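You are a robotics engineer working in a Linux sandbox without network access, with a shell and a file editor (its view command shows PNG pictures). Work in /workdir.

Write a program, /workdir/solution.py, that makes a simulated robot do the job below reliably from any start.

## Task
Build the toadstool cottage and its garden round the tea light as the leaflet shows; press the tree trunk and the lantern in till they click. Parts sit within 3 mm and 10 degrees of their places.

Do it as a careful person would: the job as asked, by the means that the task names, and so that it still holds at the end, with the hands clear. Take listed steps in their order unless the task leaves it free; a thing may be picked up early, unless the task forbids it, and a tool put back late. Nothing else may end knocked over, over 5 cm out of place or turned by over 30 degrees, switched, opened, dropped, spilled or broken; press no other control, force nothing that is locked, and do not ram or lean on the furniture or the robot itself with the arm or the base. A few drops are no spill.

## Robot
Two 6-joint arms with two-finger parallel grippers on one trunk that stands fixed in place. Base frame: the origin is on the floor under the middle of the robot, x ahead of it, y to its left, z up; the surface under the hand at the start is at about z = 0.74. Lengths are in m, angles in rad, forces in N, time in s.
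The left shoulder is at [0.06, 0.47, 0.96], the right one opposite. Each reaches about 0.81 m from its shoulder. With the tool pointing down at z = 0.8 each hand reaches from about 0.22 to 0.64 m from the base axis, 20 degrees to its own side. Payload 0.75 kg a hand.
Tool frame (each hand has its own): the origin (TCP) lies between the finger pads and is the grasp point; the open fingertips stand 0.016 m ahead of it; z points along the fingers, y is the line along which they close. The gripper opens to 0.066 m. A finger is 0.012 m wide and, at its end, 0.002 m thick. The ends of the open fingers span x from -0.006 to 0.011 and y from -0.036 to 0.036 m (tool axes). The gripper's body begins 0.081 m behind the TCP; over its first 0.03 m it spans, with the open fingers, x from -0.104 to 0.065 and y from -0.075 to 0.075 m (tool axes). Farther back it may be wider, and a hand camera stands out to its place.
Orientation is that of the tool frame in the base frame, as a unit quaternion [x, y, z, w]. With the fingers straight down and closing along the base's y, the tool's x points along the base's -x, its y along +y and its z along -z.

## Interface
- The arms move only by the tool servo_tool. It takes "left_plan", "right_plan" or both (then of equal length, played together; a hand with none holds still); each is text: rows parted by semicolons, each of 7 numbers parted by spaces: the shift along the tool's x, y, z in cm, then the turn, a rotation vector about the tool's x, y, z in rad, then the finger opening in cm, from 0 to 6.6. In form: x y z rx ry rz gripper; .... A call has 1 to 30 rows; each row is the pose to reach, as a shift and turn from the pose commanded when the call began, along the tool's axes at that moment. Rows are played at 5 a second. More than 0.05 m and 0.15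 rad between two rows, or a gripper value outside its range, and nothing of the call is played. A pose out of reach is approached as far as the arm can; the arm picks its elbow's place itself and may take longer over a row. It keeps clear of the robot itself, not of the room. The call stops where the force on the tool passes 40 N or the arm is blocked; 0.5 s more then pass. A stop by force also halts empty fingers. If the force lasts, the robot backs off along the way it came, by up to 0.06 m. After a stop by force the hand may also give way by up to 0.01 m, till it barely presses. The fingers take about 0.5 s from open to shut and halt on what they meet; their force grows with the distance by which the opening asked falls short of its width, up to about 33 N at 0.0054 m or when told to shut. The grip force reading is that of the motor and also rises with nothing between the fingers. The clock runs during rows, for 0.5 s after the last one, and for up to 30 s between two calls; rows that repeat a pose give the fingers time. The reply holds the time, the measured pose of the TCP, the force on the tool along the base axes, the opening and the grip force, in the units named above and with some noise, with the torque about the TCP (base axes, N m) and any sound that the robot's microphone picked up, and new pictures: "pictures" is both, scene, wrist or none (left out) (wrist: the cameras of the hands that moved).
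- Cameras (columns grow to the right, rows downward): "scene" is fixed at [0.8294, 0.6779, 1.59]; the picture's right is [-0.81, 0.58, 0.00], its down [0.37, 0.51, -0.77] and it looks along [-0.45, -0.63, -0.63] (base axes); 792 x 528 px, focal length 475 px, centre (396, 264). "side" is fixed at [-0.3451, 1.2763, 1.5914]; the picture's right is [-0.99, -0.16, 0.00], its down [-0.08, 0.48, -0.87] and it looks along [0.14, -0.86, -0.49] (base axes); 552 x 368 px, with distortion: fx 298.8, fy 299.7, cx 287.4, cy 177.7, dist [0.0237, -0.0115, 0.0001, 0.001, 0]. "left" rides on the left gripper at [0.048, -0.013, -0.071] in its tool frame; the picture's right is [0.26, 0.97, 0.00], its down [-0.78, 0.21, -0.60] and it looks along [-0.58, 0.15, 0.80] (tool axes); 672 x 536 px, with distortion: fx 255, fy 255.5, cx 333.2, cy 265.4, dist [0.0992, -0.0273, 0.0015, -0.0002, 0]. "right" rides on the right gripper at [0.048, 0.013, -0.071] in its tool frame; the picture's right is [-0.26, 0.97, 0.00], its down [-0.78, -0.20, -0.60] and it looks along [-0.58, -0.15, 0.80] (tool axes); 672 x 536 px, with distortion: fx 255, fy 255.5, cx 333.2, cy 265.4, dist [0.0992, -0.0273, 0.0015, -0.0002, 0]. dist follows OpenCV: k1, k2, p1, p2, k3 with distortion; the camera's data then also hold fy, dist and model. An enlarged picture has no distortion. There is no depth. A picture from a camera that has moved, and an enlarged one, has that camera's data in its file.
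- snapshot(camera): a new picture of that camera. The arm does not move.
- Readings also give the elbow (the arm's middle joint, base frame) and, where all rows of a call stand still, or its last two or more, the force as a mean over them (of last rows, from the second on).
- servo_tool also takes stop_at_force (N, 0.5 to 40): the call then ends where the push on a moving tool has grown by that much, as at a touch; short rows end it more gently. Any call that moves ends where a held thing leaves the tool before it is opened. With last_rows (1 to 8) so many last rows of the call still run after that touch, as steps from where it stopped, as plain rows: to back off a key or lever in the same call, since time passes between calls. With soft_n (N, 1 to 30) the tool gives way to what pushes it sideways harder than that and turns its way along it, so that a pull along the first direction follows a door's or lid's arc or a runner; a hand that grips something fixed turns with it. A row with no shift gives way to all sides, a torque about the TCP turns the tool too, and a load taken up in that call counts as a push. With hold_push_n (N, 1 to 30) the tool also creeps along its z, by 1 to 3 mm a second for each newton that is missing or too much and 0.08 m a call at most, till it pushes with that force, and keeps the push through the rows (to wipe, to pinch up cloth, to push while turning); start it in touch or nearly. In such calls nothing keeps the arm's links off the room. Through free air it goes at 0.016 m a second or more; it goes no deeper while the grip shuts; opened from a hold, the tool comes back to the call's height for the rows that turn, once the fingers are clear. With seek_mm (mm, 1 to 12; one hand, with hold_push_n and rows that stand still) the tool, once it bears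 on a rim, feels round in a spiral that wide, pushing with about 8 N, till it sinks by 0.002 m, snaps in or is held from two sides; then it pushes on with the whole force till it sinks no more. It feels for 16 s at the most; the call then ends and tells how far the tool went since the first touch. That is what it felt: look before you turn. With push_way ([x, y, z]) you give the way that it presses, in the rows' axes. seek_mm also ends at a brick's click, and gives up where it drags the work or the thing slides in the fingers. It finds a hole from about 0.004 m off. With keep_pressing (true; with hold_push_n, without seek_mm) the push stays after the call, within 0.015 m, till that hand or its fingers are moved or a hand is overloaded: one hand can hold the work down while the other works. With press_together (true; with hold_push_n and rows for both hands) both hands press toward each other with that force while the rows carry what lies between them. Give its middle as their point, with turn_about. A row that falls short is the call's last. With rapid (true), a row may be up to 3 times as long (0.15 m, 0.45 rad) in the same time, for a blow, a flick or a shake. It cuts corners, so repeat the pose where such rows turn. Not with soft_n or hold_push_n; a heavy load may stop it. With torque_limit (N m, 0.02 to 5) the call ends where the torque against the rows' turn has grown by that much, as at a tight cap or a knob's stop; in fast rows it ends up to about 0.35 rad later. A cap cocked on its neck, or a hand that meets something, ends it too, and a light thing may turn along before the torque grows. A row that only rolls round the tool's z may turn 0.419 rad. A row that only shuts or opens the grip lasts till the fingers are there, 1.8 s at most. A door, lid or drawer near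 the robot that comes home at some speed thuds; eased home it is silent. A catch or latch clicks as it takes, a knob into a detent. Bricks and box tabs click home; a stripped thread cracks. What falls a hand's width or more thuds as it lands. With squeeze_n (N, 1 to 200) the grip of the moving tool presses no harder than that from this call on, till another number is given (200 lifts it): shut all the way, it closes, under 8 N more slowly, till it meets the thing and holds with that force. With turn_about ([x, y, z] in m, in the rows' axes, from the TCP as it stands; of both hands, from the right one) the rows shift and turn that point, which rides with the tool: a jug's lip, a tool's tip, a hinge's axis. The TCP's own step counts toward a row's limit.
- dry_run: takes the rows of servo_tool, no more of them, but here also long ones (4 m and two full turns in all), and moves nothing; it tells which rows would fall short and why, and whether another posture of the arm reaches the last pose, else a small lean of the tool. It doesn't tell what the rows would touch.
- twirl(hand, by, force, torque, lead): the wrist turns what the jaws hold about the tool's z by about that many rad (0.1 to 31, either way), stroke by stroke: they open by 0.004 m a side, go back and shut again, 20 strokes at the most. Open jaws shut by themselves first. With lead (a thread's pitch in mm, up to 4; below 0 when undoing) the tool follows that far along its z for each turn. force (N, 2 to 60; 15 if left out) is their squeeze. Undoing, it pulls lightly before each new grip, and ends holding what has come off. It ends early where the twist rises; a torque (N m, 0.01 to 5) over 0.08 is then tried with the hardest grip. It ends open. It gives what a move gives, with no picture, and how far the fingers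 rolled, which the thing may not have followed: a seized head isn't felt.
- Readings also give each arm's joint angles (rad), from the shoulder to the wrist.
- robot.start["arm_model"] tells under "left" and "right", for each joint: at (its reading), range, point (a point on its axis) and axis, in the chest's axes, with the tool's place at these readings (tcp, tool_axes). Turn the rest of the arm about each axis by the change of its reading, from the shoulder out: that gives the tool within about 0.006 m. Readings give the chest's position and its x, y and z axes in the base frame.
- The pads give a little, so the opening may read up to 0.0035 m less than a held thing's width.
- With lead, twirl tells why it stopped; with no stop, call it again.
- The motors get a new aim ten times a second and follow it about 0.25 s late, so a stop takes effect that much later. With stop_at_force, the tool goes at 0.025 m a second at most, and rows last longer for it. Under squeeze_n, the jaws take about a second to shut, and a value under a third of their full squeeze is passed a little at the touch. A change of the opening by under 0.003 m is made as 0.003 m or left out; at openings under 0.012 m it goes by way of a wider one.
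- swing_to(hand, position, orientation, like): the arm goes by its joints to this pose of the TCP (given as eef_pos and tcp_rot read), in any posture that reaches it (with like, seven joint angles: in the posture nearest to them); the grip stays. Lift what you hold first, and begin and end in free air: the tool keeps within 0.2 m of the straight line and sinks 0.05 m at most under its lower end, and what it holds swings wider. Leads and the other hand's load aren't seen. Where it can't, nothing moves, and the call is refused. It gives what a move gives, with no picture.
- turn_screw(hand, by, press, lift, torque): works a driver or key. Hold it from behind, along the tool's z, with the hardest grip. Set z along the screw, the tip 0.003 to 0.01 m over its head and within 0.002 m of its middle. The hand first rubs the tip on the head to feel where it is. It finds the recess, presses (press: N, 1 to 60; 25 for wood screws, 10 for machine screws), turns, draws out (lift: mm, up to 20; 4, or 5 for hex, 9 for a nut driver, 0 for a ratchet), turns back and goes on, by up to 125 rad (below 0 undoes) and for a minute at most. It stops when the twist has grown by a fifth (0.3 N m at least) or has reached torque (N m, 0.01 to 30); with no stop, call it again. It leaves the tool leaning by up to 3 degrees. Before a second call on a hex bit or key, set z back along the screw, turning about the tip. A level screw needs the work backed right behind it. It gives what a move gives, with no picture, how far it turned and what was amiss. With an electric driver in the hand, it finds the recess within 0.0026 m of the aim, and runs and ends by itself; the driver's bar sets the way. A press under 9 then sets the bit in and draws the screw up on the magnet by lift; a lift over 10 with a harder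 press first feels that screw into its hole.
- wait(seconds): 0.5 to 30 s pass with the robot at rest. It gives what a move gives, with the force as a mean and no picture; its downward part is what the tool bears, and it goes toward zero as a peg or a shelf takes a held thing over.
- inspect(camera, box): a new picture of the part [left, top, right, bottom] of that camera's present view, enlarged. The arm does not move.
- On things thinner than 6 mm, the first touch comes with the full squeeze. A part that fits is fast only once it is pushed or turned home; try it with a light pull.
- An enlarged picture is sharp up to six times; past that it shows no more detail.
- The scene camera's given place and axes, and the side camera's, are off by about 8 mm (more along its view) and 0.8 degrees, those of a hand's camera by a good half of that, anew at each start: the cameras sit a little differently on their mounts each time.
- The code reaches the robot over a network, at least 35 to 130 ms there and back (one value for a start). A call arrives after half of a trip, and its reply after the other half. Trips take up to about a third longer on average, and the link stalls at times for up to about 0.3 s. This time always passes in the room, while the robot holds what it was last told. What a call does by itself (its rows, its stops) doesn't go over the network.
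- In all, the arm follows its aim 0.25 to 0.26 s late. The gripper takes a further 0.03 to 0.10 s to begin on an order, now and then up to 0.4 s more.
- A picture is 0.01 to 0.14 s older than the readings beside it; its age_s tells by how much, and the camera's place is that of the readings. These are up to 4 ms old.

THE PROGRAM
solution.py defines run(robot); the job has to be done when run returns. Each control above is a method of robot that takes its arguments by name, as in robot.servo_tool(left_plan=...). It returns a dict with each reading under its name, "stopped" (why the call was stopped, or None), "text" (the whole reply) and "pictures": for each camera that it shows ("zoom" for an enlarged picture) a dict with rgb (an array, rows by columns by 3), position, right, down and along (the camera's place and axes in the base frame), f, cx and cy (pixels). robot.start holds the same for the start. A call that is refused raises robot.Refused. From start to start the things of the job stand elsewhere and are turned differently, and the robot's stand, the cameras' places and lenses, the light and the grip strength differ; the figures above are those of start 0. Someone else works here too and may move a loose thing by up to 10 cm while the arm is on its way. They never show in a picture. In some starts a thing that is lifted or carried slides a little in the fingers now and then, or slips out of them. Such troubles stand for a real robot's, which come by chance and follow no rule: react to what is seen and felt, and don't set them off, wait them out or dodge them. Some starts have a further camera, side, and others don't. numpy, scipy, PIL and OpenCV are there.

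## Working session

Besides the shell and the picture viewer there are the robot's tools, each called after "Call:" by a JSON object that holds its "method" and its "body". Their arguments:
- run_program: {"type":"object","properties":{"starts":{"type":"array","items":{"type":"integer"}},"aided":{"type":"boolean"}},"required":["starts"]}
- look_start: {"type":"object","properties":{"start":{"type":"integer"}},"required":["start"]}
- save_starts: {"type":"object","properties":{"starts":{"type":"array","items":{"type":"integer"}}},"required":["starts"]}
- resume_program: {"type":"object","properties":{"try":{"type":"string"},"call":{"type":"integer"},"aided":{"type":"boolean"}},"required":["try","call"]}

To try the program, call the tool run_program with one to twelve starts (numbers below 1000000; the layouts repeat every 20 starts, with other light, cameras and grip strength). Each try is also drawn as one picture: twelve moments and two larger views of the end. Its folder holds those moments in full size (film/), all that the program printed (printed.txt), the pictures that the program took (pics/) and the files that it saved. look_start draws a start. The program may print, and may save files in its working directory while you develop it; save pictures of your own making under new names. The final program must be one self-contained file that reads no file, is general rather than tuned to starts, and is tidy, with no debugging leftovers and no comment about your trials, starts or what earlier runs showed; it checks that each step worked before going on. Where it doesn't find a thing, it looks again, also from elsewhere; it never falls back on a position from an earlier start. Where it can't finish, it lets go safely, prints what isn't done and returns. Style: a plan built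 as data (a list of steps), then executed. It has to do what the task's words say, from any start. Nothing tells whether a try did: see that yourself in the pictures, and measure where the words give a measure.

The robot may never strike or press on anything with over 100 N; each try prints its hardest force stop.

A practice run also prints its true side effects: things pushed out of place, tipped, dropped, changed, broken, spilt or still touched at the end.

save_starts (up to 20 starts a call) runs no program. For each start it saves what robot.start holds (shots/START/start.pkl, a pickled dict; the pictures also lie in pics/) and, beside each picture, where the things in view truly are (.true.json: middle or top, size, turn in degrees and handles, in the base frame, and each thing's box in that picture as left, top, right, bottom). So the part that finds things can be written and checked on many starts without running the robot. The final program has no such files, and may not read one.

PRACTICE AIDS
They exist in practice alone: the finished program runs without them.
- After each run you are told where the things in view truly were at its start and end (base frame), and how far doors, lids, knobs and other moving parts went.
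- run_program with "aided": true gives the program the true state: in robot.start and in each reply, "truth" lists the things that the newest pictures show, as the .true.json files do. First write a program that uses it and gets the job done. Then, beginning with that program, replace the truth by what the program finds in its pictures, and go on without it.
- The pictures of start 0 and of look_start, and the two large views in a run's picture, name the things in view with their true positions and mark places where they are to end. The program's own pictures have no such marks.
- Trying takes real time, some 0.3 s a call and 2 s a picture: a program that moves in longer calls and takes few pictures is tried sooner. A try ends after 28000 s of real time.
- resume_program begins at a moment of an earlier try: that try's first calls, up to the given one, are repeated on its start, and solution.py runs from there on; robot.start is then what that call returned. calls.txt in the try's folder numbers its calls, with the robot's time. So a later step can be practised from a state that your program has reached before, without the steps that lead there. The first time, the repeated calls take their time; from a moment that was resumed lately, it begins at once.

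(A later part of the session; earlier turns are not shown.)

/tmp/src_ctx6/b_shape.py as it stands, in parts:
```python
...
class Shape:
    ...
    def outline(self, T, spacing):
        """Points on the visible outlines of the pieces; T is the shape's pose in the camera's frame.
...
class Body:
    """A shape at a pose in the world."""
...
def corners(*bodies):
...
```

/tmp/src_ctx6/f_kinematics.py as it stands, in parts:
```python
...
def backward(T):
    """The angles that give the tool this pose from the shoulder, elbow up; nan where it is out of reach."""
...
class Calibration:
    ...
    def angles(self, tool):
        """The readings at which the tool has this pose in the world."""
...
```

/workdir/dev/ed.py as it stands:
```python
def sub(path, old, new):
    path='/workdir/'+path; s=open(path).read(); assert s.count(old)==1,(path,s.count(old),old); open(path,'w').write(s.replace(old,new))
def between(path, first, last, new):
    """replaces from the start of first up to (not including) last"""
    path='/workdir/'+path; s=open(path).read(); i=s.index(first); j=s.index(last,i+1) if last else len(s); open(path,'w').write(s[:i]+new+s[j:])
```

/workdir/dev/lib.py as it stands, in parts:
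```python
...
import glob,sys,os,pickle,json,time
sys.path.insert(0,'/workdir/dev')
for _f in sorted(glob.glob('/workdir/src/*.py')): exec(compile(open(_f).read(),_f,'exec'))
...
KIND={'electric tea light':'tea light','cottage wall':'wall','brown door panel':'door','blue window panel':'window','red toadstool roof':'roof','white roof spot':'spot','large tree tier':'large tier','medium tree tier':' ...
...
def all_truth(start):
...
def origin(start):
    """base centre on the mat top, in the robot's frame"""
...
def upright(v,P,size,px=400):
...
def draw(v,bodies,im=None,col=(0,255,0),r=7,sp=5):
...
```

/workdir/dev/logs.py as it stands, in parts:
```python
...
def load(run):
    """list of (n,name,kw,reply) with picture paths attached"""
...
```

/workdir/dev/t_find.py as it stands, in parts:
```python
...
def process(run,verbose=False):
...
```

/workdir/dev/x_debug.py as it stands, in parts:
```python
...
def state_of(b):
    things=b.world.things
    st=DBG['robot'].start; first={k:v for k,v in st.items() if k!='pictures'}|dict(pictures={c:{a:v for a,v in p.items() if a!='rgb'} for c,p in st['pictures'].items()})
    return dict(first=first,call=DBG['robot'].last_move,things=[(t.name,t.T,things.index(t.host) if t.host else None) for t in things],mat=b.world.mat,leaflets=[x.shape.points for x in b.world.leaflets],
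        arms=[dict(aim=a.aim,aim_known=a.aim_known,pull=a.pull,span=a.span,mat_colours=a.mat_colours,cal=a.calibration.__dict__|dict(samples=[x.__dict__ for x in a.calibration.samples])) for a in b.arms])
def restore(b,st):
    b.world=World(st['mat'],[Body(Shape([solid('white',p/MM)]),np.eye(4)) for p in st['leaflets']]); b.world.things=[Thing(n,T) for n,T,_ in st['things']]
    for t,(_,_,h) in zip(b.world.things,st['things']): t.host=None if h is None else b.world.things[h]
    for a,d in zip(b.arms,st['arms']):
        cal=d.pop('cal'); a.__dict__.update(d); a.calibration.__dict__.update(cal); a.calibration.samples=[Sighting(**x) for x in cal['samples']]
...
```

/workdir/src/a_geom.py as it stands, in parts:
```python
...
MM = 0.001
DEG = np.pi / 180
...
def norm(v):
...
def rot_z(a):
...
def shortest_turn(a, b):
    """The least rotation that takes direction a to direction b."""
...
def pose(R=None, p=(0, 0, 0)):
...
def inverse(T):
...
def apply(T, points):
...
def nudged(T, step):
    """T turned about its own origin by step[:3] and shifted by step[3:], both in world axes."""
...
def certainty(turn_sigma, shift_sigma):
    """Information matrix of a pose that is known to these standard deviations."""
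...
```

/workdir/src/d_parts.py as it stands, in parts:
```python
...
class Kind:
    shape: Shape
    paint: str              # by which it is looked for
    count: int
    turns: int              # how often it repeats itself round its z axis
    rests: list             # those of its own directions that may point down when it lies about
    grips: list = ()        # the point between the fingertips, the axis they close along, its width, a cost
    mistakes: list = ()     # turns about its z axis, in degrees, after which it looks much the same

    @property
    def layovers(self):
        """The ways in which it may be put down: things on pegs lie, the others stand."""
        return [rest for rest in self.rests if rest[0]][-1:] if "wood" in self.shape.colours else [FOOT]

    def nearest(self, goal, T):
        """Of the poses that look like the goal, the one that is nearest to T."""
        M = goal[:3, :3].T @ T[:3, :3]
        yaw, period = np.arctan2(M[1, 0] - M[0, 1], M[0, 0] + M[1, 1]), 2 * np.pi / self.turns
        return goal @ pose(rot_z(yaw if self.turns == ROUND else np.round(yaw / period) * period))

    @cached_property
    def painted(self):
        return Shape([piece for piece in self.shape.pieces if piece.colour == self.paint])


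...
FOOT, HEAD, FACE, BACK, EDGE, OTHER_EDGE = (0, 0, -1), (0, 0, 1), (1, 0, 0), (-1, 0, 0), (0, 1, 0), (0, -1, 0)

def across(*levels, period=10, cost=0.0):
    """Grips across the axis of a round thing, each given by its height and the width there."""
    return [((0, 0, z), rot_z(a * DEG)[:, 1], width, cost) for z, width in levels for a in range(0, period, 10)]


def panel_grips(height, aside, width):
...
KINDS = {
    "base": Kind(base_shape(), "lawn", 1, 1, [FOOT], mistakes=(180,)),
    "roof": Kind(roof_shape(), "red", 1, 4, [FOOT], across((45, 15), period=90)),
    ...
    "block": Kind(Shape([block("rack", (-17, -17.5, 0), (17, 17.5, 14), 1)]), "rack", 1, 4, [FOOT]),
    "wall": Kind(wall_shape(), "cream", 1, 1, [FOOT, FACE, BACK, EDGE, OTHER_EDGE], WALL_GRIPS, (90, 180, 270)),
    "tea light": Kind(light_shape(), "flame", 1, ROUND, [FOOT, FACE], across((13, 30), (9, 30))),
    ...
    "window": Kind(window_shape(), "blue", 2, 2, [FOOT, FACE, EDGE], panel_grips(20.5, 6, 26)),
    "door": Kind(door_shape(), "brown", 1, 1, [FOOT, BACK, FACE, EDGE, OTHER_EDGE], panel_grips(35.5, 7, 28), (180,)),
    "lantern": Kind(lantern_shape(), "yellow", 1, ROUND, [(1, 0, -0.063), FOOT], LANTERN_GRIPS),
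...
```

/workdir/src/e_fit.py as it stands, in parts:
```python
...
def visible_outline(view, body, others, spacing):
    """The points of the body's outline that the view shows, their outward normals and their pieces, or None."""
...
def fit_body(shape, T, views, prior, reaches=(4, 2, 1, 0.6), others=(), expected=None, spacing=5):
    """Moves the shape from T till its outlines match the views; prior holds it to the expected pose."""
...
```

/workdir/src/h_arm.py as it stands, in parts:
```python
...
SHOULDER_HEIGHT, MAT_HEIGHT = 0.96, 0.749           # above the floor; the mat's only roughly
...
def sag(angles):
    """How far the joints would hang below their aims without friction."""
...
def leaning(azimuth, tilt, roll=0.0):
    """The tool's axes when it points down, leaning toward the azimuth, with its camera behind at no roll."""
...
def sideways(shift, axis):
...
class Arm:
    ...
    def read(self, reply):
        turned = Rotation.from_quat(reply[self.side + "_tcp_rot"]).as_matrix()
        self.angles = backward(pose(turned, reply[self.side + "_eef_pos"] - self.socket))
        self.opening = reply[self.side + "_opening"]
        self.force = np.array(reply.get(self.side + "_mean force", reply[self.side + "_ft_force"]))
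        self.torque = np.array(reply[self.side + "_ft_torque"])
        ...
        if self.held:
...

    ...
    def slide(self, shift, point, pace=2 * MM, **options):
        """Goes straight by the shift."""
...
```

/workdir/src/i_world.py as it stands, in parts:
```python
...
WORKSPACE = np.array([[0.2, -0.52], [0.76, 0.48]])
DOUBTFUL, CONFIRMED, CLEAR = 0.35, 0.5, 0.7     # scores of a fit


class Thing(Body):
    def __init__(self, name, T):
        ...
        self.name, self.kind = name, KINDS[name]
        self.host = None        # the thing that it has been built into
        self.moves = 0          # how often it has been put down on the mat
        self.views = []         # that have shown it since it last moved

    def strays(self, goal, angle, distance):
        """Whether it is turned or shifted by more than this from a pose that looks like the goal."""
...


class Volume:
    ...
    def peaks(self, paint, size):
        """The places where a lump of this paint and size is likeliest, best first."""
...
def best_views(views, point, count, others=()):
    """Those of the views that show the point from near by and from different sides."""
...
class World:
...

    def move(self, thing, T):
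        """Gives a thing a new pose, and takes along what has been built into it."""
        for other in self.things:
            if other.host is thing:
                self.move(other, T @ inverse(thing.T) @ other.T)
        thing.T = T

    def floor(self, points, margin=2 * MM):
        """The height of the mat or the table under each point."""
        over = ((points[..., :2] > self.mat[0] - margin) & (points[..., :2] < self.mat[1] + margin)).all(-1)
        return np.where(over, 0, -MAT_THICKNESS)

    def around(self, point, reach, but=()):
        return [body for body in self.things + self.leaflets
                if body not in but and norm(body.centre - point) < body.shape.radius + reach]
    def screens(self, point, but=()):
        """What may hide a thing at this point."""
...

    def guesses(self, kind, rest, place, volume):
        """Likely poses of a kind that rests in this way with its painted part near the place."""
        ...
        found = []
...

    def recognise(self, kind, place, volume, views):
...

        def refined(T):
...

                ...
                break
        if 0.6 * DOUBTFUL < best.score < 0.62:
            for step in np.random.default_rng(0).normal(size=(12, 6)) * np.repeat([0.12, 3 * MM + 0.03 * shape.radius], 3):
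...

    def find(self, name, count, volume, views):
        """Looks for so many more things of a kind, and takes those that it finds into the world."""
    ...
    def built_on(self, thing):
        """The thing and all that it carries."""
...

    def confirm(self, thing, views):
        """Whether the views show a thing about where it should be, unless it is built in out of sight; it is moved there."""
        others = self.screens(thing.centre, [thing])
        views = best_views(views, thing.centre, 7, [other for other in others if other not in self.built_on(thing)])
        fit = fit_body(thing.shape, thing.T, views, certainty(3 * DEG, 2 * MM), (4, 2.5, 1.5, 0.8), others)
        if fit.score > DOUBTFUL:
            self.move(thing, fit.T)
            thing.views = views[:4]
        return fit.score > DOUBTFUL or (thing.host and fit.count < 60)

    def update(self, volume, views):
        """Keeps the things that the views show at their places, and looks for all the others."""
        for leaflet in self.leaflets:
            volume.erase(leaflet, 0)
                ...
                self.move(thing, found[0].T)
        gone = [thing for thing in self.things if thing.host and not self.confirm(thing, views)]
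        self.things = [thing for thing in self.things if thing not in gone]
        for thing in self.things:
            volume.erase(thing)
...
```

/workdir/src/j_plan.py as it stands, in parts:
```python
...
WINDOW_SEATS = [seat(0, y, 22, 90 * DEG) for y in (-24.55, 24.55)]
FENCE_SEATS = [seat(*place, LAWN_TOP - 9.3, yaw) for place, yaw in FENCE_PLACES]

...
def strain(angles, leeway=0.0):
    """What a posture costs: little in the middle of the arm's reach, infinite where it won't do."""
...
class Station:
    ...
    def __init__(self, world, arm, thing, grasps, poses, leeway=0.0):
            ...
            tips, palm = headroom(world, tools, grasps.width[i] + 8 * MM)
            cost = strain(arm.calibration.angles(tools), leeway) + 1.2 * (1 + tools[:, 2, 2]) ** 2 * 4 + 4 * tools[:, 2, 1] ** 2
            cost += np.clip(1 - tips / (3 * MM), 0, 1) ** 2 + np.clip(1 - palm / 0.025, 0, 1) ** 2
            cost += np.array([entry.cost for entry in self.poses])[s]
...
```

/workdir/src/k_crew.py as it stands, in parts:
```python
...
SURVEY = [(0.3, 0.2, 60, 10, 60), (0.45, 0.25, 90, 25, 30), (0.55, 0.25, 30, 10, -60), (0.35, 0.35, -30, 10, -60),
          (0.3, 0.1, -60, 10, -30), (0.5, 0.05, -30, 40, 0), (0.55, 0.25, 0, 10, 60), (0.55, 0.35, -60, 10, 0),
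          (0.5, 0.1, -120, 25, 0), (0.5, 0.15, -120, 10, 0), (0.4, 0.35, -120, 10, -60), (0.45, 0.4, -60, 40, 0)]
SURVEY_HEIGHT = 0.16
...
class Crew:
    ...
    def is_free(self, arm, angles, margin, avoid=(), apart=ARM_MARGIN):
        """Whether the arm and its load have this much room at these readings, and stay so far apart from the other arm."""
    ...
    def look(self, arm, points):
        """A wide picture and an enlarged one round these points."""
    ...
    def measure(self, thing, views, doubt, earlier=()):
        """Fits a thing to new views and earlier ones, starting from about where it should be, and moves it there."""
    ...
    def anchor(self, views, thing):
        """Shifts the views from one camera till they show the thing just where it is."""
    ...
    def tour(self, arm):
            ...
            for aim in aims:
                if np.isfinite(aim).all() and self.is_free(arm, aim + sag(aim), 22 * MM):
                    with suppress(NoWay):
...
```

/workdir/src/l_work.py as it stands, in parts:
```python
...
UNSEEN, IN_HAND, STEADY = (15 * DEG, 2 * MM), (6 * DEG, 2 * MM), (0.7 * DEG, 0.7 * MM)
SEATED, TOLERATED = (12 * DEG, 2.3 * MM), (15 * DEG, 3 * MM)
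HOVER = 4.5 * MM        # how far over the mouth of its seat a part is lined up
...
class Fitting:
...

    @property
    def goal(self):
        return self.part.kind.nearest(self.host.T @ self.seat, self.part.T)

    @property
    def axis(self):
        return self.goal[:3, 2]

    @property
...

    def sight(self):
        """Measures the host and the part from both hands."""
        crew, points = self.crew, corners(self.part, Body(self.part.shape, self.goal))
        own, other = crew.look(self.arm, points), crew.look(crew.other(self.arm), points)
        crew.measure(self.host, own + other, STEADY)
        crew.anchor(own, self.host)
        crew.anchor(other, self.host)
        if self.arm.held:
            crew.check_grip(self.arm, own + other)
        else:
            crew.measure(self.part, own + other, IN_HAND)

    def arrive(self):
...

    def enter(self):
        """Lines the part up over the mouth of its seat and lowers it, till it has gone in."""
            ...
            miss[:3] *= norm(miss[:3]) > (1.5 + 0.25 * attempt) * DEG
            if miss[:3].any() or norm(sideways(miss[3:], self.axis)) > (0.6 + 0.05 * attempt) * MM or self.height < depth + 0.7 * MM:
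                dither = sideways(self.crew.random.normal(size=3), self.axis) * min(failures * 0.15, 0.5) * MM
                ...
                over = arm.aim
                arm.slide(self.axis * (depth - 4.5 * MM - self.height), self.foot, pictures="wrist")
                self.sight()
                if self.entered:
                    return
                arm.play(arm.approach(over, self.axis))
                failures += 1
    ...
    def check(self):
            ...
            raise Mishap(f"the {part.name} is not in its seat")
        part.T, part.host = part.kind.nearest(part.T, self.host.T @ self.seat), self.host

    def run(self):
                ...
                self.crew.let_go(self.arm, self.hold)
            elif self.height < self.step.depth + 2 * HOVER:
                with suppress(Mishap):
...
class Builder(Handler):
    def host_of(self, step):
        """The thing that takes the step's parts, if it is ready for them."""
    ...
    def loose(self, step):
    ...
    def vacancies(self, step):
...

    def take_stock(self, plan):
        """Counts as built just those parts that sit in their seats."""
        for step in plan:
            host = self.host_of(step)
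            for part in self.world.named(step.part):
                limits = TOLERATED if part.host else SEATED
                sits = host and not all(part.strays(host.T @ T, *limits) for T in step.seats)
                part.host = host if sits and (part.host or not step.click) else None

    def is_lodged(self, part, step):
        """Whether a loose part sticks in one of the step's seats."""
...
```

```bash
cd /workdir && awk '/===== 11 large/,/Looking anew/' runs/024_start24/printed.txt | grep -E "trunk|height|slide|large" | cut -c1-170 | head -90; cat dev/ms.py
```

```text
[538] ===== 11 large tier real 1543 clock 1103.9
[538] PICK large tier left [423.43 197.05   7.97] tilt 30 w 46.0 open 57.0 q [-0.55  0.95  1.13 -0.27  1.54 -0.41]
[541]   m175 large tier s=0.89 n=505 d( -0.0  -0.1   0.1)mm ( -0.1   0.1  -0.3)deg doubt 0.11
[544]   m176 large tier s=0.89 n=802 d(  0.0   0.1  -0.0)mm (  0.0  -0.1   0.0)deg doubt 0.06
[545]   slide left [  0.24  -0.41 -22.05] short [ 2.13 -1.23  1.5 ] F [-1.58  1.37  1.52]
[546]   m177 large tier s=0.96 n=375 d( -0.0   0.2  -0.8)mm (  0.4  -0.0   0.0)deg doubt 0.13
[547]   slide left [ 0.    0.   19.71] short [ 0.44 -0.14  1.59] F [ 4.84 -2.94 -2.59]
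[550]   slide left [ -0.07   0.15 -19.58] short [ 1.36 -0.12 -0.1 ] F [-1.31  1.12  1.88]
[551]   m178 large tier s=0.97 n=379 d( -0.0  -0.0   0.0)mm (  0.1   0.0  -0.0)deg doubt 0.13
[553]   slide left [ 0.  0. 35.] short [ 0.39 -0.04 -0.22] F [ 5.62 -3.54 -2.77]
[554]   m179 large tier s=0.91 n=369 d( -0.7   0.1   1.5)mm (  0.4   0.2  -0.4)deg doubt 0.15
[554] PLACE large tier [560.28   5.86  40.14] tilt 31 drop 18 open 56.3 q [-0.68  1.02  0.79 -0.34  0.89 -2.42]
[560]   m180 trunk s=0.84 n=181 d( -0.1   0.4  -0.1)mm (  0.6  -0.0  -0.0)deg doubt 0.59
[560]   m181 large tier s=0.84 n=627 d(  0.1   0.2   0.7)mm (  0.2  -0.6  -0.0)deg doubt 0.07
[560]     height 47.8 aside 0.78 turn 0.5
[570]   m183 large tier s=0.88 n=623 d( -0.1   0.0  -0.3)mm ( -0.0   0.0   0.2)deg doubt 0.07
[570]     height 45.8 aside 0.39 turn 1.2
[571]   slide left [ 0.03  0.16 -8.25] short [-0.37  0.28 -2.47] F [0.8  0.12 4.02]
[574]   m185 large tier s=0.86 n=631 d(  0.1   0.1   0.3)mm ( -0.0   0.0  -0.1)deg doubt 0.07
[574]     height 40.5 aside 0.60 turn 2.1
[579]   m186 trunk s=0.86 n=182 d( -5.1   2.5  -0.1)mm (  0.4  -0.1  -0.0)deg doubt 0.57
[579]   m187 large tier s=0.87 n=624 d( -0.0  -0.2  -0.2)mm ( -0.1  -0.3   0.3)deg doubt 0.07
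[579]     height 46.5 aside 5.53 turn 2.4
[586]   m188 trunk s=0.87 n=170 d(  0.1   0.4  -0.3)mm (  0.4  -0.1  -0.0)deg doubt 0.57
[586]   m189 large tier s=0.87 n=631 d( -0.0  -0.0  -0.1)mm ( -0.1   0.1  -0.1)deg doubt 0.07
[586]     height 46.3 aside 0.12 turn 0.4
[587]   slide left [ 0.09  0.4  -8.81] short [-0.85  0.69 -4.28] F [-0.35  2.    8.62]
[590]   m191 large tier s=0.86 n=632 d(  0.1   0.1   0.4)mm (  0.1   0.1   0.2)deg doubt 0.06
[590]     height 42.6 aside 0.56 turn 1.1
[595]   m193 large tier s=0.88 n=625 d( -0.1  -0.2  -0.6)mm ( -0.7  -0.3   0.1)deg doubt 0.06
[595]     height 46.3 aside 0.47 turn 1.8
[596]   slide left [ 0.12  0.53 -8.77] short [-1.05  2.27 -4.79] F [ 0.55 -0.61  4.63]
[599]   m195 large tier s=0.83 n=640 d(  0.2   0.0   0.7)mm (  0.0  -0.0   0.1)deg doubt 0.07
[599]     height 43.2 aside 1.08 turn 2.6
[604]   m197 large tier s=0.86 n=626 d( -0.2   0.0  -0.4)mm (  0.0  -0.0  -0.3)deg doubt 0.07
[604]     height 46.2 aside 1.31 turn 2.4
[613]   m199 large tier s=0.87 n=634 d( -0.0  -0.0   0.1)mm ( -0.2  -0.1   0.2)deg doubt 0.06
[613]     height 46.0 aside 1.00 turn 2.8
[619]   m201 large tier s=0.87 n=626 d( -0.0  -0.0  -0.2)mm ( -0.0   0.0   0.1)deg doubt 0.07
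[619]     height 46.8 aside 0.61 turn 3.2
[620]   slide left [ 0.19  0.75 -9.3 ] short [-0.36  2.61 -4.62] F [ 1.27 -0.45  5.38]
[623]   m203 large tier s=0.86 n=641 d(  0.2   0.0   0.4)mm (  0.1  -0.1  -0.0)deg doubt 0.06
[623]     height 43.1 aside 1.42 turn 3.8
[628]   m205 large tier s=0.87 n=628 d( -0.1  -0.0  -0.4)mm (  0.0   0.0   0.0)deg doubt 0.07
[628]     height 47.0 aside 1.12 turn 3.6
[634]   m207 large tier s=0.88 n=634 d( -0.0  -0.0   0.1)mm (  0.0   0.0  -0.1)deg doubt 0.07
[634]     height 45.2 aside 0.82 turn 0.2
[635]   slide left [ 0.18  0.71 -7.68] short [-0.66  2.29 -4.19] F [ 2.54 -1.36  8.92]
[638]   m209 large tier s=0.85 n=659 d(  0.2   0.3   0.8)mm (  1.1  -0.9   1.1)deg doubt 0.07
[638]     height 42.6 aside 0.63 turn 1.5
[643]   m211 large tier s=0.85 n=639 d( -0.3   0.1  -0.7)mm ( -0.1   0.1   0.0)deg doubt 0.07
[643]     height 45.6 aside 1.09 turn 1.3
[644]   slide left [ 0.2   0.8  -8.07] short [-0.54  1.88 -4.18] F [ 2.24 -1.18 10.1 ]
[647]   m213 large tier s=0.86 n=658 d(  0.3  -0.1   0.6)mm (  0.2  -0.1   0.1)deg doubt 0.06
[647]     height 42.5 aside 0.30 turn 1.4
[652]   m215 large tier s=0.87 n=643 d( -0.2   0.1  -0.2)mm ( -0.0   0.2  -0.0)deg doubt 0.07
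[652]     height 45.5 aside 1.18 turn 1.2
[659]   m217 large tier s=0.87 n=641 d( -0.0  -0.0  -0.1)mm (  0.0  -0.0   0.0)deg doubt 0.07
[659]     height 46.3 aside 1.23 turn 1.3
[665]   m219 large tier s=0.87 n=650 d( -0.0  -0.0  -0.0)mm (  0.0   0.0   0.0)deg doubt 0.07
[665]     height 46.4 aside 0.25 turn 1.2
[666]   slide left [ 0.25  0.96 -8.83] short [-0.8   2.42 -4.24] F [ 2.66 -1.06  9.59]
[669]   m221 large tier s=0.86 n=658 d(  0.2  -0.0   0.4)mm (  1.9   0.5   0.1)deg doubt 0.06
[669]     height 42.2 aside 1.99 turn 1.9
[674]   m223 large tier s=0.87 n=654 d( -0.2   0.2  -0.3)mm (  0.2   0.1   0.0)deg doubt 0.06
[674]     height 45.2 aside 0.62 turn 2.4
[675]   slide left [-0.35 -1.36 11.92] short [-0.43 -0.12  1.11] F [-0.91  1.11 -2.18]
Once more, as the large tier doesn't go into its seat.
Looking anew, as the large tier can't be put there as it is held.
[708] ===== 11 large tier real 2307 clock 1441.3
[708] PICK large tier right [386.15 139.42   7.97] tilt 30 w 46.0 open 57.0 q [ 1.11  1.09  0.84 -0.07  0.71  0.13]
[710]   m225 large tier s=0.91 n=560 d( -0.0   0.1   0.1)mm (  0.6   0.1  -0.1)deg doubt 0.09
[714]   m226 large tier s=0.91 n=915 d(  0.0  -0.1   0.0)mm (  0.0  -0.3   0.0)deg doubt 0.05
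[715]   slide right [ -0.44   0.45 -20.31] short [-0.11  1.31  1.84] F [-2.52 -5.58  2.54]
[716]   m227 large tier s=0.80 n=404 d(  0.2   0.1  -0.0)mm ( -0.1   0.0   0.2)deg doubt 0.16
[717]   slide right [ 0.    0.   19.57] short [-0.06  0.28  0.37] F [ 2.87  5.62 -3.01]
[721]   slide right [  0.32   0.04 -20.  ] short [0.96 1.72 2.76] F [-2.14 -3.87  1.73]
[722]   m228 large tier s=0.81 n=402 d( -0.0   0.0  -0.0)mm (  0.0  -0.2   0.1)deg doubt 0.16
[724]   slide right [ 0.  0. 35.] short [0.56 1.82 1.63] F [ 1.02  1.85 -3.  ]
[725]   m229 large tier s=0.89 n=375 d( -0.8  -0.7   0.1)mm ( -0.4  -0.1  -0.2)deg doubt 0.17
[725] PLACE large tier [554.84   8.26  38.59] tilt 30 drop 0 open 56.3 q [ 0.75  1.01  0.86  0.09  0.77 -0.11]
[730]   m230 trunk s=0.85 n=152 d(  2.0  -0.6   0.7)mm ( -0.8  -1.6  -0.0)deg doubt 0.46
[730]   m231 large tier s=0.85 n=364 d( -0.0   0.1  -0.3)mm ( -0.3  -0.3   0.0)deg doubt 0.11
[730]     height 48.1 aside 0.05 turn 1.5
[731]   slide right [  0.07   0.06 -10.57] short [-0.05 -0.52 -1.66] F [0.8  0.54 1.62]
[734]   m233 large tier s=0.84 n=362 d(  0.2   0.2  -0.2)mm (  0.3  -0.1   0.1)deg doubt 0.11
[734]     height 38.9 aside 0.76 turn 1.7
[735]   slide right [  0.53   0.37 -40.37] short [ 0.06  0.39 -2.51] F [-3.94 -4.17  6.64]
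[738]   m234 trunk s=0.88 n=142 d( -0.3  -0.2   0.7)mm ( -0.3   0.5   0.0)deg doubt 0.25
[738]   m235 large tier s=0.87 n=350 d( -0.3  -0.3   0.3)mm (  0.8  -0.3  -0.1)deg doubt 0.18
# ms.py RUN:n ... -> /tmp/a.png
import sys,cv2,numpy as np
ims=[]
for a in sys.argv[2:]:
    s,n=a.split(':'); im=cv2.imread(f'/workdir/runs/{sys.argv[1]}_start{s}/m{int(n):03d}.jpg'); cv2.putText(im,s,(5,45),0,0.6,(0,0,255),2); ims.append(im)
w=max(i.shape[1] for i in ims); ims=[np.pad(i,((0,0),(0,w-i.shape[1]),(0,0))) for i in ims]
if len(ims)>2:
    ims+=[ims[0]*0]*(len(ims)%2); im=np.vstack([np.hstack(ims[i:i+2]) for i in range(0,len(ims),2)]); im=cv2.resize(im,None,fx=0.8,fy=0.8,interpolation=cv2.INTER_AREA)
else: im=np.vstack(ims)
cv2.imwrite('/tmp/a.png',im)
```

```bash
cd /workdir && cat > /tmp/t.py <<'E'
from lib import *
j=json.load(open('/workdir/shots/0/pics/000_scene.true.json')); print(j.keys()); print([t for t in j['things'] if 'tier' in t['name']][0]); print({k:v for k,v in j.items() if k!='things'})
for s in range(20):
    try: st=pickle.load(open(f'/workdir/runs/good/state{s:02d}.pkl','rb'))
    except: continue
    tr=all_truth(s); out=[]
    for n,T,_ in st['things']:
        if 'tier' in n or n in('base','roof'):
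            t=[t for t in tr if KIND.get(t['name'],'base' if 'base' in t['name'] or 'lawn' in t['name'] else None)==n]
            if t:
                y=np.degrees(np.arctan2(T[1,0],T[0,0])); per=40 if 'tier' in n else 90 if n=='roof' else 360
                out.append('%s %.1f'%(n,(y-t[0]['yaw'])%per))
    print(s,out)
print([t['name'] for t in all_truth(0)])
E
dev/py /tmp/t.py
```

```text
dict_keys(['time_s', 'things'])
{'name': 'large tree tier', 'centre': [0.419, 0.327, 0.757], 'size': [0.046, 0.046, 0.016], 'yaw': -116.0, 'tilt': 0, 'foot_top_z': [0.749, 0.765], 'box': [447, 416, 471, 438]}
{'time_s': 0.0}
0 ['roof 0.1', 'large tier 39.8', 'medium tier 39.8', 'small tier 0.3']
1 ['roof 89.9', 'large tier 0.1', 'medium tier 35.9', 'small tier 0.3']
2 ['roof 90.0', 'large tier 39.7', 'medium tier 38.6', 'small tier 39.7']
3 ['roof 89.7', 'large tier 3.1', 'medium tier 40.0', 'small tier 39.2']
4 ['roof 89.9', 'large tier 0.3', 'medium tier 0.3', 'small tier 39.4']
5 ['roof 89.5', 'large tier 39.9', 'medium tier 0.3', 'small tier 0.2']
6 ['roof 89.9', 'large tier 39.8', 'medium tier 39.8', 'small tier 40.0']
7 ['roof 0.1', 'large tier 0.3', 'medium tier 0.8', 'small tier 0.0']
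8 ['roof 0.2', 'large tier 0.2', 'medium tier 2.5', 'small tier 0.2']
9 ['roof 0.2', 'large tier 0.0', 'medium tier 0.2', 'small tier 0.1']
10 ['roof 0.3', 'large tier 0.1', 'medium tier 38.6', 'small tier 0.5']
11 ['roof 89.9', 'large tier 0.3', 'medium tier 39.4', 'small tier 39.9']
12 ['roof 0.0', 'large tier 39.7', 'medium tier 39.3', 'small tier 39.9']
13 ['roof 90.0', 'large tier 0.1', 'medium tier 38.8', 'small tier 0.1']
14 ['roof 0.1', 'large tier 0.3', 'medium tier 39.9', 'small tier 39.9']
15 ['roof 89.5', 'large tier 38.6', 'medium tier 39.5', 'small tier 39.9']
16 ['roof 0.1', 'large tier 0.3', 'medium tier 39.5', 'small tier 39.3']
17 ['roof 0.1', 'large tier 39.7', 'medium tier 0.5', 'small tier 39.4']
18 ['roof 89.9', 'large tier 39.6', 'medium tier 2.7', 'small tier 40.0']
19 ['roof 0.1', 'large tier 0.1', 'medium tier 39.4', 'small tier 0.1']
['electric tea light', 'cottage wall', 'brown door panel', 'blue window panel', 'blue window panel', 'red toadstool roof', 'white roof spot', 'white roof spot', 'white roof spot', 'white roof spot', 'large tree tier', 'medium tree tier', 'small tree tier', 'white fence', 'white fence', 'tree trunk']
```

```bash
cd /workdir && cat > /tmp/e.py <<'E'
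import sys; sys.path.insert(0,'/workdir/dev')
from ed import *
# readings beyond the model's reach
sub('src/h_arm.py','''        self.opening = reply[self.side + "_opening"]
''','''        if np.isnan(self.angles).any():
            self.angles = np.delete(reply[self.side + "_joint angles"], 2) * (self.sign, 1, 1, self.sign, 1, self.sign)
        self.opening = reply[self.side + "_opening"]
''')
# built things keep their seats
sub('src/i_world.py','''        self.host = None        # the thing that it has been built into
''','''        self.host = None        # the thing that it has been built into
        self.seat = None        # its pose in the frame of that thing
''')
between('src/i_world.py','    def move(self, thing, T):','    def floor(','''    def move(self, thing, T):
        """Gives a thing a new pose, and takes along what has been built into it."""
        thing.T = T
        for other in self.things:
            if other.host is thing:
                self.move(other, T @ other.seat)

    def join(self, part, host, seats):
        """Counts a part as built into the nearest of these seats of the host."""
        part.host, part.seat = host, min(seats, key=lambda T: norm(apply(host.T @ T, part.shape.centre) - part.centre))
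        self.things = [thing for thing in self.things if thing is not part] + [part]
        self.move(part, host.T @ part.seat)

''')
between('src/i_world.py','    def confirm(self, thing, views):','    def update(','''    def confirm(self, thing, views):
        """Whether the views show a thing about where it should be, unless it is built in out of sight; a loose one is moved there."""
        others = self.screens(thing.centre, [thing])
        views = best_views(views, thing.centre, 7, [other for other in others if other not in self.built_on(thing)])
        fit = fit_body(thing.shape, thing.T, views, certainty(3 * DEG, 2 * MM), (4, 2.5, 1.5, 0.8), others)
        if thing.host:
            return fit.score > DOUBTFUL or fit.count < IN_SIGHT
        if fit.score > DOUBTFUL:
            self.move(thing, fit.T)
            thing.views = views[:4]
        return fit.score > DOUBTFUL

''')
sub('src/i_world.py','''        gone = [thing for thing in self.things if thing.host and not self.confirm(thing, views)]
        self.things = [thing for thing in self.things if thing not in gone]
''','''        for thing in self.things[::-1]:
            if thing.host and len(self.built_on(thing)) == 1 and not self.confirm(thing, views):
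                self.things.remove(thing)
''')
sub('src/i_world.py','''     # scores of a fit
''','''     # scores of a fit
IN_SIGHT = 60       # outline points that have to be in view for a fit to tell anything
''')
sub('src/i_world.py','''    def guesses(self''','''    def in_sight(self, thing, views):
        outlines = [visible_outline(view, thing, self.screens(thing.centre, [thing]), 5) for view in views]
        return sum(len(outline[0]) for outline in outlines if outline) >= IN_SIGHT

    def guesses(self''')
sub('src/i_world.py','''    def strays(self''','''    def straighten(self):
        """Gives a built thing the lean and the height of its seat, which pictures of a small part of it tell poorly."""
        seat = self.host.T @ self.seat
        R = shortest_turn(self.T[:3, 2], seat[:3, 2]) @ self.T[:3, :3]
        self.T = pose(R, [*(self.centre - R @ self.shape.centre)[:2], seat[2, 3]])

    def strays(self''')
# plan
sub('src/j_plan.py','LAWN_TOP - 9.3, yaw)','LAWN_TOP - 10.2, yaw)')
for z in ('30.9','46.6','61.6'): sub('src/j_plan.py',f'seat(0, 0, {z})',f'seat(0, 0, {z}, -90 * DEG)')
sub('src/j_plan.py','''            cost = strain(arm.calibration.angles(tools), leeway) + 1.2 * (1 + tools[:, 2, 2]) ** 2 * 4 + 4 * tools[:, 2, 1] ** 2
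''','''            above = tools.copy()
            above[:, :3, 3] += np.array([entry.axis * (entry.run + 20 * MM) for entry in self.poses])[s]
            cost = np.maximum(strain(arm.calibration.angles(tools), leeway), strain(arm.calibration.angles(above), leeway + 0.3))
            cost += 4.8 * (1 + tools[:, 2, 2]) ** 2 + 4 * tools[:, 2, 1] ** 2
''')
# fitting
sub('src/l_work.py','SEATED, TOLERATED = (12 * DEG, 2.3 * MM), (15 * DEG, 3 * MM)','SEATED = 12 * DEG, 2.5 * MM')
sub('src/l_work.py','''    @property
    def entered(self):
        return self.height < self.step.depth - 2 * MM and norm(sideways(self.foot - self.goal[:3, 3], self.axis)) < 2.5 * MM
''','''    @property
    def aside(self):
        return norm(sideways(self.foot - self.goal[:3, 3], self.axis))

    @property
    def entered(self):
        return self.height < self.step.depth - 2 * MM and self.aside < 2.5 * MM
''')
between('src/l_work.py','    def sight(self):','        if self.arm.held:','''    def sight(self):
        """Measures the part from both hands, against its host or, where that is hidden, against what carries the host."""
        crew, points, landmark = self.crew, corners(self.part, Body(self.part.shape, self.goal)), self.host
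        own, other = crew.look(self.arm, points), crew.look(crew.other(self.arm), points)
        while landmark.host and not crew.world.in_sight(landmark, own + other):
            landmark = landmark.host
        if landmark.host:
            landmark.straighten()
        crew.measure(landmark, own + other, STEADY)
        crew.anchor(own, landmark)
        crew.anchor(other, landmark)
''')
sub('src/l_work.py','''    def enter(self):''','''    def dip(self):
        """Lowers the part a little way into the mouth of its seat, unless it meets the rim."""
        for _ in range(2):
            self.arm.slide(self.axis * (self.step.depth - 4.5 * MM - self.height), self.foot, pictures="wrist")
            self.sight()
            if self.entered or self.height > self.step.depth - 0.8 * MM:
                return

    def enter(self):''')
sub('src/l_work.py','''                arm.slide(self.axis * (depth - 4.5 * MM - self.height), self.foot, pictures="wrist")
                self.sight()
                if self.entered:
                    return
''','''                self.dip()
                if self.entered:
                    return
                arm.slide(self.axis * (depth + HOVER - self.height), self.foot)
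''')
sub('src/l_work.py','''norm(sideways(miss[3:], self.axis)) > (0.6''','''self.aside > (0.6''')
sub('src/l_work.py','''        part.T, part.host = part.kind.nearest(part.T, self.host.T @ self.seat), self.host
''','''        self.crew.world.join(part, self.host, self.step.seats)
''')
sub('src/l_work.py','''            elif self.height < self.step.depth + 2 * HOVER:''','''            elif -HOVER < self.height < self.step.depth + 2 * HOVER and self.aside < 15 * MM:''')
between('src/l_work.py','    def take_stock(','    def is_lodged','''    def take_stock(self, plan):
        """Counts as built what is found to sit in its seat, unless it has to click."""
        for step in plan:
            for part in self.loose(step) if self.host_of(step) and not step.click else ():
                if not all(part.strays(T, *SEATED) for T in self.vacancies(step)):
                    self.world.join(part, self.host_of(step), step.seats)

''')
sub('src/k_crew.py','if np.isfinite(aim).all() and self.is_free(arm','if aim[2] > 0.4 and self.is_free(arm')
E
dev/py /tmp/e.py && cat > /tmp/t.py <<'E'
from lib import *
for s in range(20):
    st=pickle.load(open(f'/workdir/runs/good/state{s:02d}.pkl','rb'))
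    print(s,[(np.round(T[:3,3]*1e3).tolist(),'%.1f'%np.degrees(np.arctan2(T[1,0],T[0,0]))) for n,T,_ in st['things'] if n=='base'],end='; ')
print()
for x,y,az,t,r in SURVEY:
    R=leaning(az*DEG,t*DEG,r*DEG); a=backward(pose(R,np.array([x,y,MAT_HEIGHT+SURVEY_HEIGHT])-[0.06,0.47,0.96])); print(a,strain(a+sag(a),1.0))
E
dev/py /tmp/t.py; cat dev/t_plan.py dev/t_find.py
```

```text
0 [([520.0, -0.0, 0.0], '-0.0')]; 1 [([470.0, -90.0, 0.0], '-0.0')]; 2 [([580.0, 0.0, 0.0], '0.0')]; 3 [([520.0, 60.0, 0.0], '-0.0')]; 4 [([530.0, 50.0, 0.0], '-0.0')]; 5 [([530.0, 10.0, 0.0], '0.0')]; 6 [([540.0, -0.0, 0.0], '0.0')]; 7 [([480.0, 50.0, 0.0], '-0.0')]; 8 [([480.0, 10.0, 0.0], '-0.0')]; 9 [([580.0, 0.0, 0.0], '0.0')]; 10 [([520.0, -0.0, 0.0], '0.0')]; 11 [([470.0, -100.0, -0.0], '-0.1')]; 12 [([530.0, 10.0, 0.0], '0.0')]; 13 [([530.0, 0.0, 0.0], '0.0')]; 14 [([480.0, -50.0, 0.0], '0.0')]; 15 [([520.0, -10.0, 0.0], '0.0')]; 16 [([530.0, 50.0, 0.0], '-0.0')]; 17 [([530.0, 50.0, 0.0], '-0.0')]; 18 [([520.0, -10.0, 0.0], '0.0')]; 19 [([520.0, 60.0, 0.0], '-0.0')]; 
[-0.93  0.17  1.89  0.17  1.16 -1.01] 0.034970555428718894
[-0.66  0.56  1.33  0.34  1.54 -1.77] 0.11081599764097937
[-0.48  0.63  1.15  0.15  1.27 -2.09] 0.13398982276982804
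[-0.38 -0.11  2.24 -0.03  0.84 -0.88] 0.023352167523692846
[-0.99  0.26  1.75 -0.01  0.95 -0.46] 0.006404335525760121
[-0.82  0.56  1.42  0.4   0.52 -0.58] 0.08543224283350007
[-0.45  0.58  1.23  0.08  1.17  0.57] 0.010767561440744573
[-0.19  0.5   1.38 -0.14  1.16  0.91] 0.02788476080222648
[-0.55  0.86  0.77 -0.44  1.5   1.57] 0.516356331755127
[-0.57  0.73  0.97 -0.18  1.44  1.55] 0.16347743800390563
[-0.25  0.15  1.91 -0.19  1.13  0.88] 0.02847918558456954
[ 0.13  0.12  2.13 -0.93  0.83  1.81] 0.2267504415540138
# t_plan.py [layout ...]: plans the whole job on surveyed worlds
from off import *
def tilt(h): return '%.0f%s'%(np.degrees(np.arccos(-h.tool[2,2])),'' if h.tool[2,0]<=0.02 else 'u')
def simulate(b,label,stop=None,brief=2.9):
    line=[]; t0=time.time(); W=b.world
    def grasp(arm,part,hold): arm.part=part; line.append('GATHER %s %s%s'%(part.name,arm.side[0].upper(),tilt(hold)))
    b.grasp=grasp; b.lift=lambda *a:0; b.put_down=lambda arm,poses:(setattr(arm.part,'T',poses[0].T),setattr(arm.part,'moves',1))
    b.gather(PLAN); line.append('[%.0fs]'%(time.time()-t0))
    for step in PLAN:
        n=0
        while b.lacking(step):
            t1=time.time(); seats=b.vacancies(step); goals=seat_poses(step,seats); n+=1
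            try:
                if n>10: raise Mishap()
                th,l=b.choose(step,goals); h=l.holds[-1]; th.T=h.pose.T
                if l.cost>brief or not h.pose.final: line.append(f"{step.part[:4]}:{l.cost:.1f}{l.arm.side[0].upper()}{tilt(l.holds[0])}>{tilt(h)}"+('~' if not h.pose.final else f"d{h.pose.drop*1e3:.0f}" if h.pose.drop else '')+(f"[{time.time()-t1:.0f}s]" if time.time()-t1>6 else ''))
                if not h.pose.final: th.moves+=1; continue
            except Mishap as e:
                loose=b.loose(step)
                if stop and loose: return step,loose,goals
                line.append(step.part.upper()+(':NONE' if loose else ':MISSING'))
                if not loose: loose=[Thing(step.part,np.eye(4))]; W.things.append(loose[0])
                th=loose[0]; th.T=seats[0]
            th.host=b.host_of(step)
    print(label,'%.0fs'%(time.time()-t0),' '.join(line))
if __name__=='__main__':
    for s in sys.argv[1:]: simulate(offline('good',int(s)),s)
from lib import *
import io,contextlib
def process(run,verbose=False):
    start=int(run.split('start')[1]); t0=time.time(); f=f'/tmp/sv_{run}.pkl'
    arms,V=survey_views(run); t1=time.time(); out=io.StringIO()
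    with contextlib.redirect_stdout(out):
        B={}
        for s in V: w=World(); w.find('base',1,Volume(V[s],[[0.35,-0.25],[0.7,0.2]],0.025),V[s]); B[s]=w.things
        if not all(B.values()): sys.stderr.write(out.getvalue())
        d=B['left'][0].T[:3,3]-B['right'][0].T[:3,3]; cells=np.round(d/CELL)*CELL*(1,1,0); arms['right'].calibration.shift(cells)
        for v in V['right']: arms['right'].locate(v)
        views=V['left']+V['right']; t2=time.time(); vol=Volume(views,WORKSPACE); mat=vol.mat(); t3=time.time()
        stand=vol.leaflets(mat[1,0]+0.01); [(vol.erase(b,0),vol.erase(b,0.04,0.5)) for b in stand]; w=World(mat,stand); vol.erase(w.slab,-MM)
        for name,kind in KINDS.items(): w.find(name,kind.count,vol,views)
        things=w.things
    if verbose: print(out.getvalue())
    o=origin(start)-things[0].T[:3,3]*(1,1,0); msg=[]
    for t in all_truth(start):
        if t['name'] not in KIND: continue
        k,T=truth_pose(t,o); c=np.array(t['centre'])-o; m=[x for x in things if x.name==k]
        if not m: msg.append(k+' MISSING'); continue
        x=min(m,key=lambda x:norm(x.centre-c)); e=norm(x.centre-c)*1e3; tilt=angle_between(x.T[:3,2],UP)/DEG
        per=360/KINDS[k].turns; yaw=(difference(x.T,T)[2]/DEG+per/2)%per-per/2 if per>50 and tilt<5 else 0
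        if e>2 or abs(tilt-t['tilt'])>4 or abs(yaw)>3: msg.append(f"{k} e={e:.1f} tilt {tilt:.0f}/{t['tilt']} yaw {yaw:.0f}")
    sc={}
    for x in things: sc.setdefault(x.name,[]).append(fit_body(x.shape,x.T,best_views(views,x.centre,7,w.screens(x.centre,[x])),certainty(0.01,1e-3),(0.8,),w.screens(x.centre,[x])).score)
    print(run,'placed',sum(bool(v.sighting and v.sighting.placed) for v in views),'tie',(d-cells)*1e3,'mat',(mat.mean(0)-things[0].T[:2,3])*1e3,len(stand),'t %.0f %.0f %.0f %.0f'%(t1-t0,t2-t1,t3-t2,time.time()-t3),msg)
    print('    ',' '.join(k[:6]+':'+','.join('%.2f'%s for s in v) for k,v in sc.items()),'LACK' ,[k for k in KINDS if len(sc.get(k,[]))<KINDS[k].count])
    pickle.dump(dict(things=[(x.name,x.T) for x in things],mat=mat,stand=[b.shape.points for b in stand],cal={s:(a.calibration.given,a.calibration.values) for s,a in arms.items()},cells=cells),open(f'/workdir/dev/w_{start%20}.pkl','wb'))
    return things,views,vol
if __name__=='__main__':
    for r in sys.argv[2:]: process(r,sys.argv[1]=='v')
```

```bash
cd /workdir && sed -i 's/            th.host=b.host_of(step)/            W.join(th,b.host_of(step),step.seats)/' dev/t_plan.py && sed -i "s/things=\[(t.name,t.T,things.index(t.host) if t.host else None) for t in things\],/things=[(t.name,t.T,things.index(t.host) if t.host else None) for t in things],seats=[t.seat for t in things],/; s/^    for a,d in zip(b.arms,st\['arms'\]):/    for k,t in enumerate(b.world.things): t.seat=st['seats'][k] if 'seats' in st else inverse(t.host.T)@t.T if t.host else None\n&/" dev/x_debug.py && cat > /tmp/t.py <<'E'
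from t_find import *
things,views,vol=process('023_start15',True)
o=origin(15)-things[0].T[:3,3]*(1,1,0)
t=[t for t in all_truth(15) if t['name']=='cottage wall'][0]; print(t); c=np.array(t['centre'])-o; print(c)
print([ (p*1e3).round() for p in vol.peaks('cream',np.array([56,56,50])*MM)[:6]])
vs=best_views(views,c,8)
ims=[draw(upright(v,c,0.16),[x for x in things if x.name=='wall']) for v in vs]
cv2.imwrite('/tmp/a.png',np.vstack([np.hstack(ims[:4]),np.hstack((ims[4:]+ims)[:4])]))
E
dev/py /tmp/t.py
```

```text
023_start15 placed 24 tie [-0.01 -0.39  0.01] mat [-49.88  -0.05] 1 t 7 3 3 24 ['wall e=1.2 tilt 107/10 yaw 0']
     base:0.72 roof:0.88 rack:0.82,0.90 block:0.64 wall:0.35 tea li:0.78 large :0.83 medium:0.88 small :0.84 window:0.56,0.54 door:0.93 lanter:0.58 trunk:0.81 fence:0.74,0.68 spot:0.79,0.78,0.74,0.75 LACK []
{'name': 'cottage wall', 'centre': [0.658, 0.27, 0.77], 'size': [0.056, 0.056, 0.05], 'yaw': 12.0, 'tilt': 10, 'foot_top_z': [0.74, 0.801], 'box': [350, 310, 379, 343]}
[0.65 0.26 0.02]
[array([686., 266.,  -6.]), array([617., 257.,  42.]), array([ 260., -490.,   54.]), array([ 680., -520.,   54.]), array([236., -34.,  -6.]), array([ 200., -391.,    6.])]
```

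View /tmp/a.png

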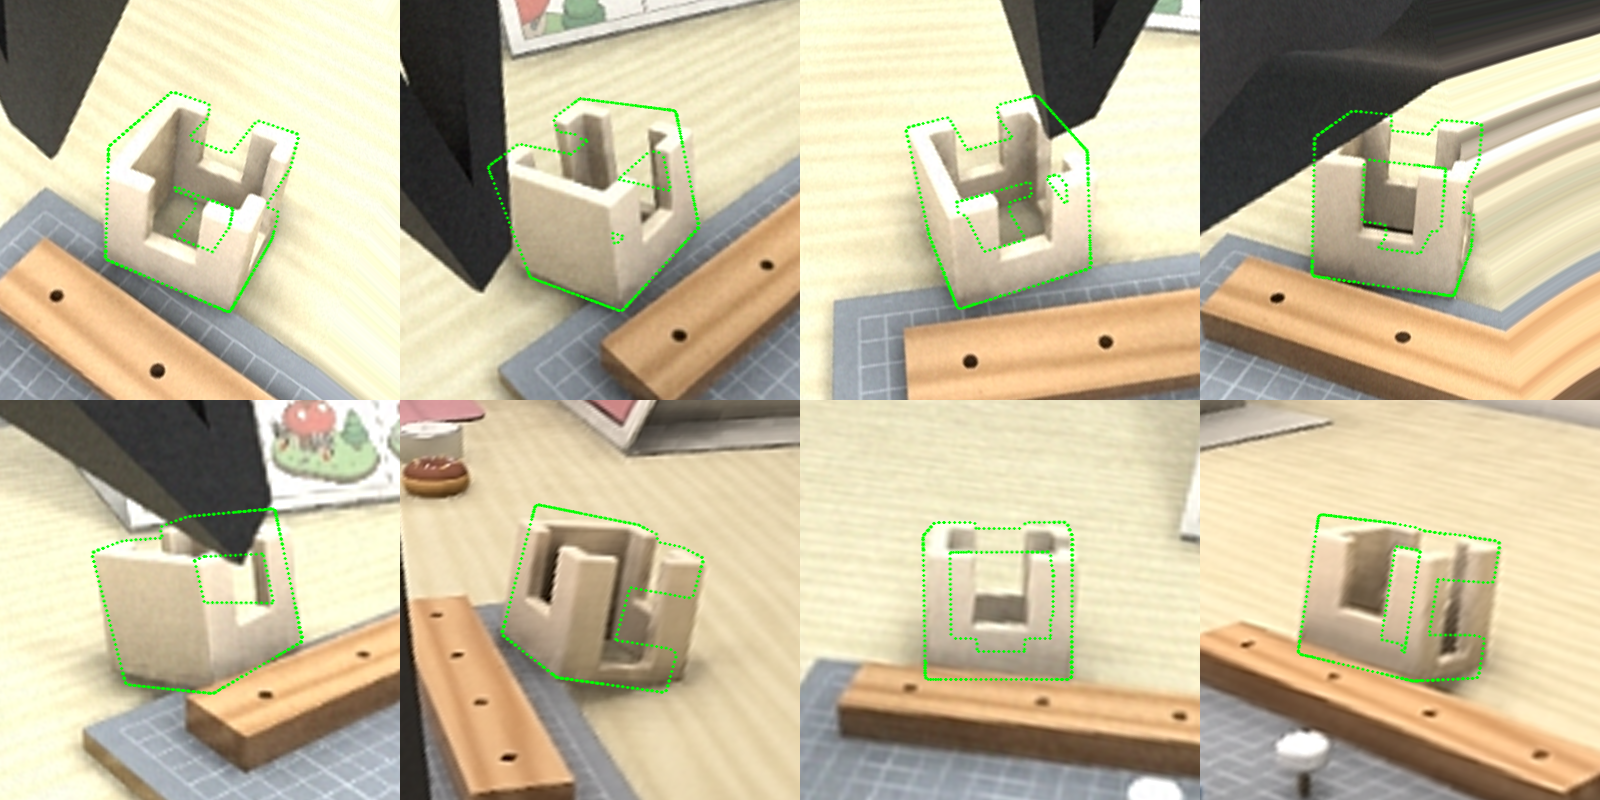

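```bash
cd /workdir && cat > /tmp/e.py <<'E'
import sys; sys.path.insert(0,'/workdir/dev')
from ed import *
sub('src/d_parts.py',"    mistakes: list = ()     # turns about its z axis, in degrees, after which it looks much the same","    mistakes: list = ()     # turns about its middle after which it looks much the same")
sub('src/d_parts.py',"[FOOT], mistakes=(180,))","[FOOT], mistakes=HALF_TURN)")
sub('src/d_parts.py',"WALL_GRIPS, (90, 180, 270))","WALL_GRIPS, CUBE_TURNS)")
sub('src/d_parts.py',"panel_grips(35.5, 7, 28), (180,))","panel_grips(35.5, 7, 28), HALF_TURN)")
sub('src/d_parts.py',"\n\n\ndef across(","\nHALF_TURN, CUBE_TURNS = [rot_z(np.pi)], Rotation.create_group(\"O\").as_matrix()\n\n\ndef across(")
between('src/i_world.py','        if 0.6 * DOUBTFUL < best.score < 0.62:','    def find(','''        middle = pose(p=shape.centre)
        for _ in range(2 if best.score > 0.6 * DOUBTFUL else 0):
            best = max([best] + [refined(best.T @ middle @ pose(R) @ inverse(middle)) for R in kind.mistakes], key=evidence)
            if best.score > 0.62:
                break
            for step in random.normal(size=(12, 6)) * np.repeat([0.12, 3 * MM + 0.03 * shape.radius], 3):
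                best = max(best, refined(nudged(best.T @ middle, step) @ inverse(middle)), key=score)
        return best

''')
sub('src/i_world.py',"        middle = pose(p=shape.centre)\n","        middle, random = pose(p=shape.centre), np.random.default_rng(0)\n")
E
dev/py /tmp/e.py; dev/py /tmp/t.py; ls runs | tr '\n' ' '
```

```text
023_start15 placed 24 tie [-0.01 -0.39  0.01] mat [-49.88  -0.05] 1 t 6 3 3 21 []
     base:0.72 roof:0.88 rack:0.82,0.90 block:0.64 wall:0.52 tea li:0.78 large :0.83 medium:0.88 small :0.84 window:0.56,0.54 door:0.93 lanter:0.58 trunk:0.81 fence:0.74,0.68 spot:0.79,0.78,0.74,0.75 LACK []
{'name': 'cottage wall', 'centre': [0.658, 0.27, 0.77], 'size': [0.056, 0.056, 0.05], 'yaw': 12.0, 'tilt': 10, 'foot_top_z': [0.74, 0.801], 'box': [350, 310, 379, 343]}
[0.65 0.26 0.02]
[array([647., 260.,  -6.]), array([614., 257.,  54.]), array([ 260., -490.,   54.]), array([ 680., -520.,   54.]), array([236., -34.,  -6.]), array([ 200., -391.,    6.])]
002_start1 003_start0 004_start0 005_start0 005_start1 005_start2 006_start0 007_start0 008_start0 008_start7 009_start0 010_start0 011_start0 012_start1 012_start12 012_start15 012_start2 012_start4 012_start5 012_start6 012_start8 013_start8 014_start8 015_start8 016_start8 017_start8 018_start8 019_start8 020_start8 021_start8 022_start0 022_start1 022_start10 022_start11 022_start12 022_start13 022_start3 022_start4 022_start6 022_start7 022_start8 022_start9 023_start14 023_start15 023_start16 023_start17 023_start18 023_start19 023_start2 023_start5 024_start20 024_start21 024_start22 024_start23 024_start24 024_start28 024_start31 024_start33 good 
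```

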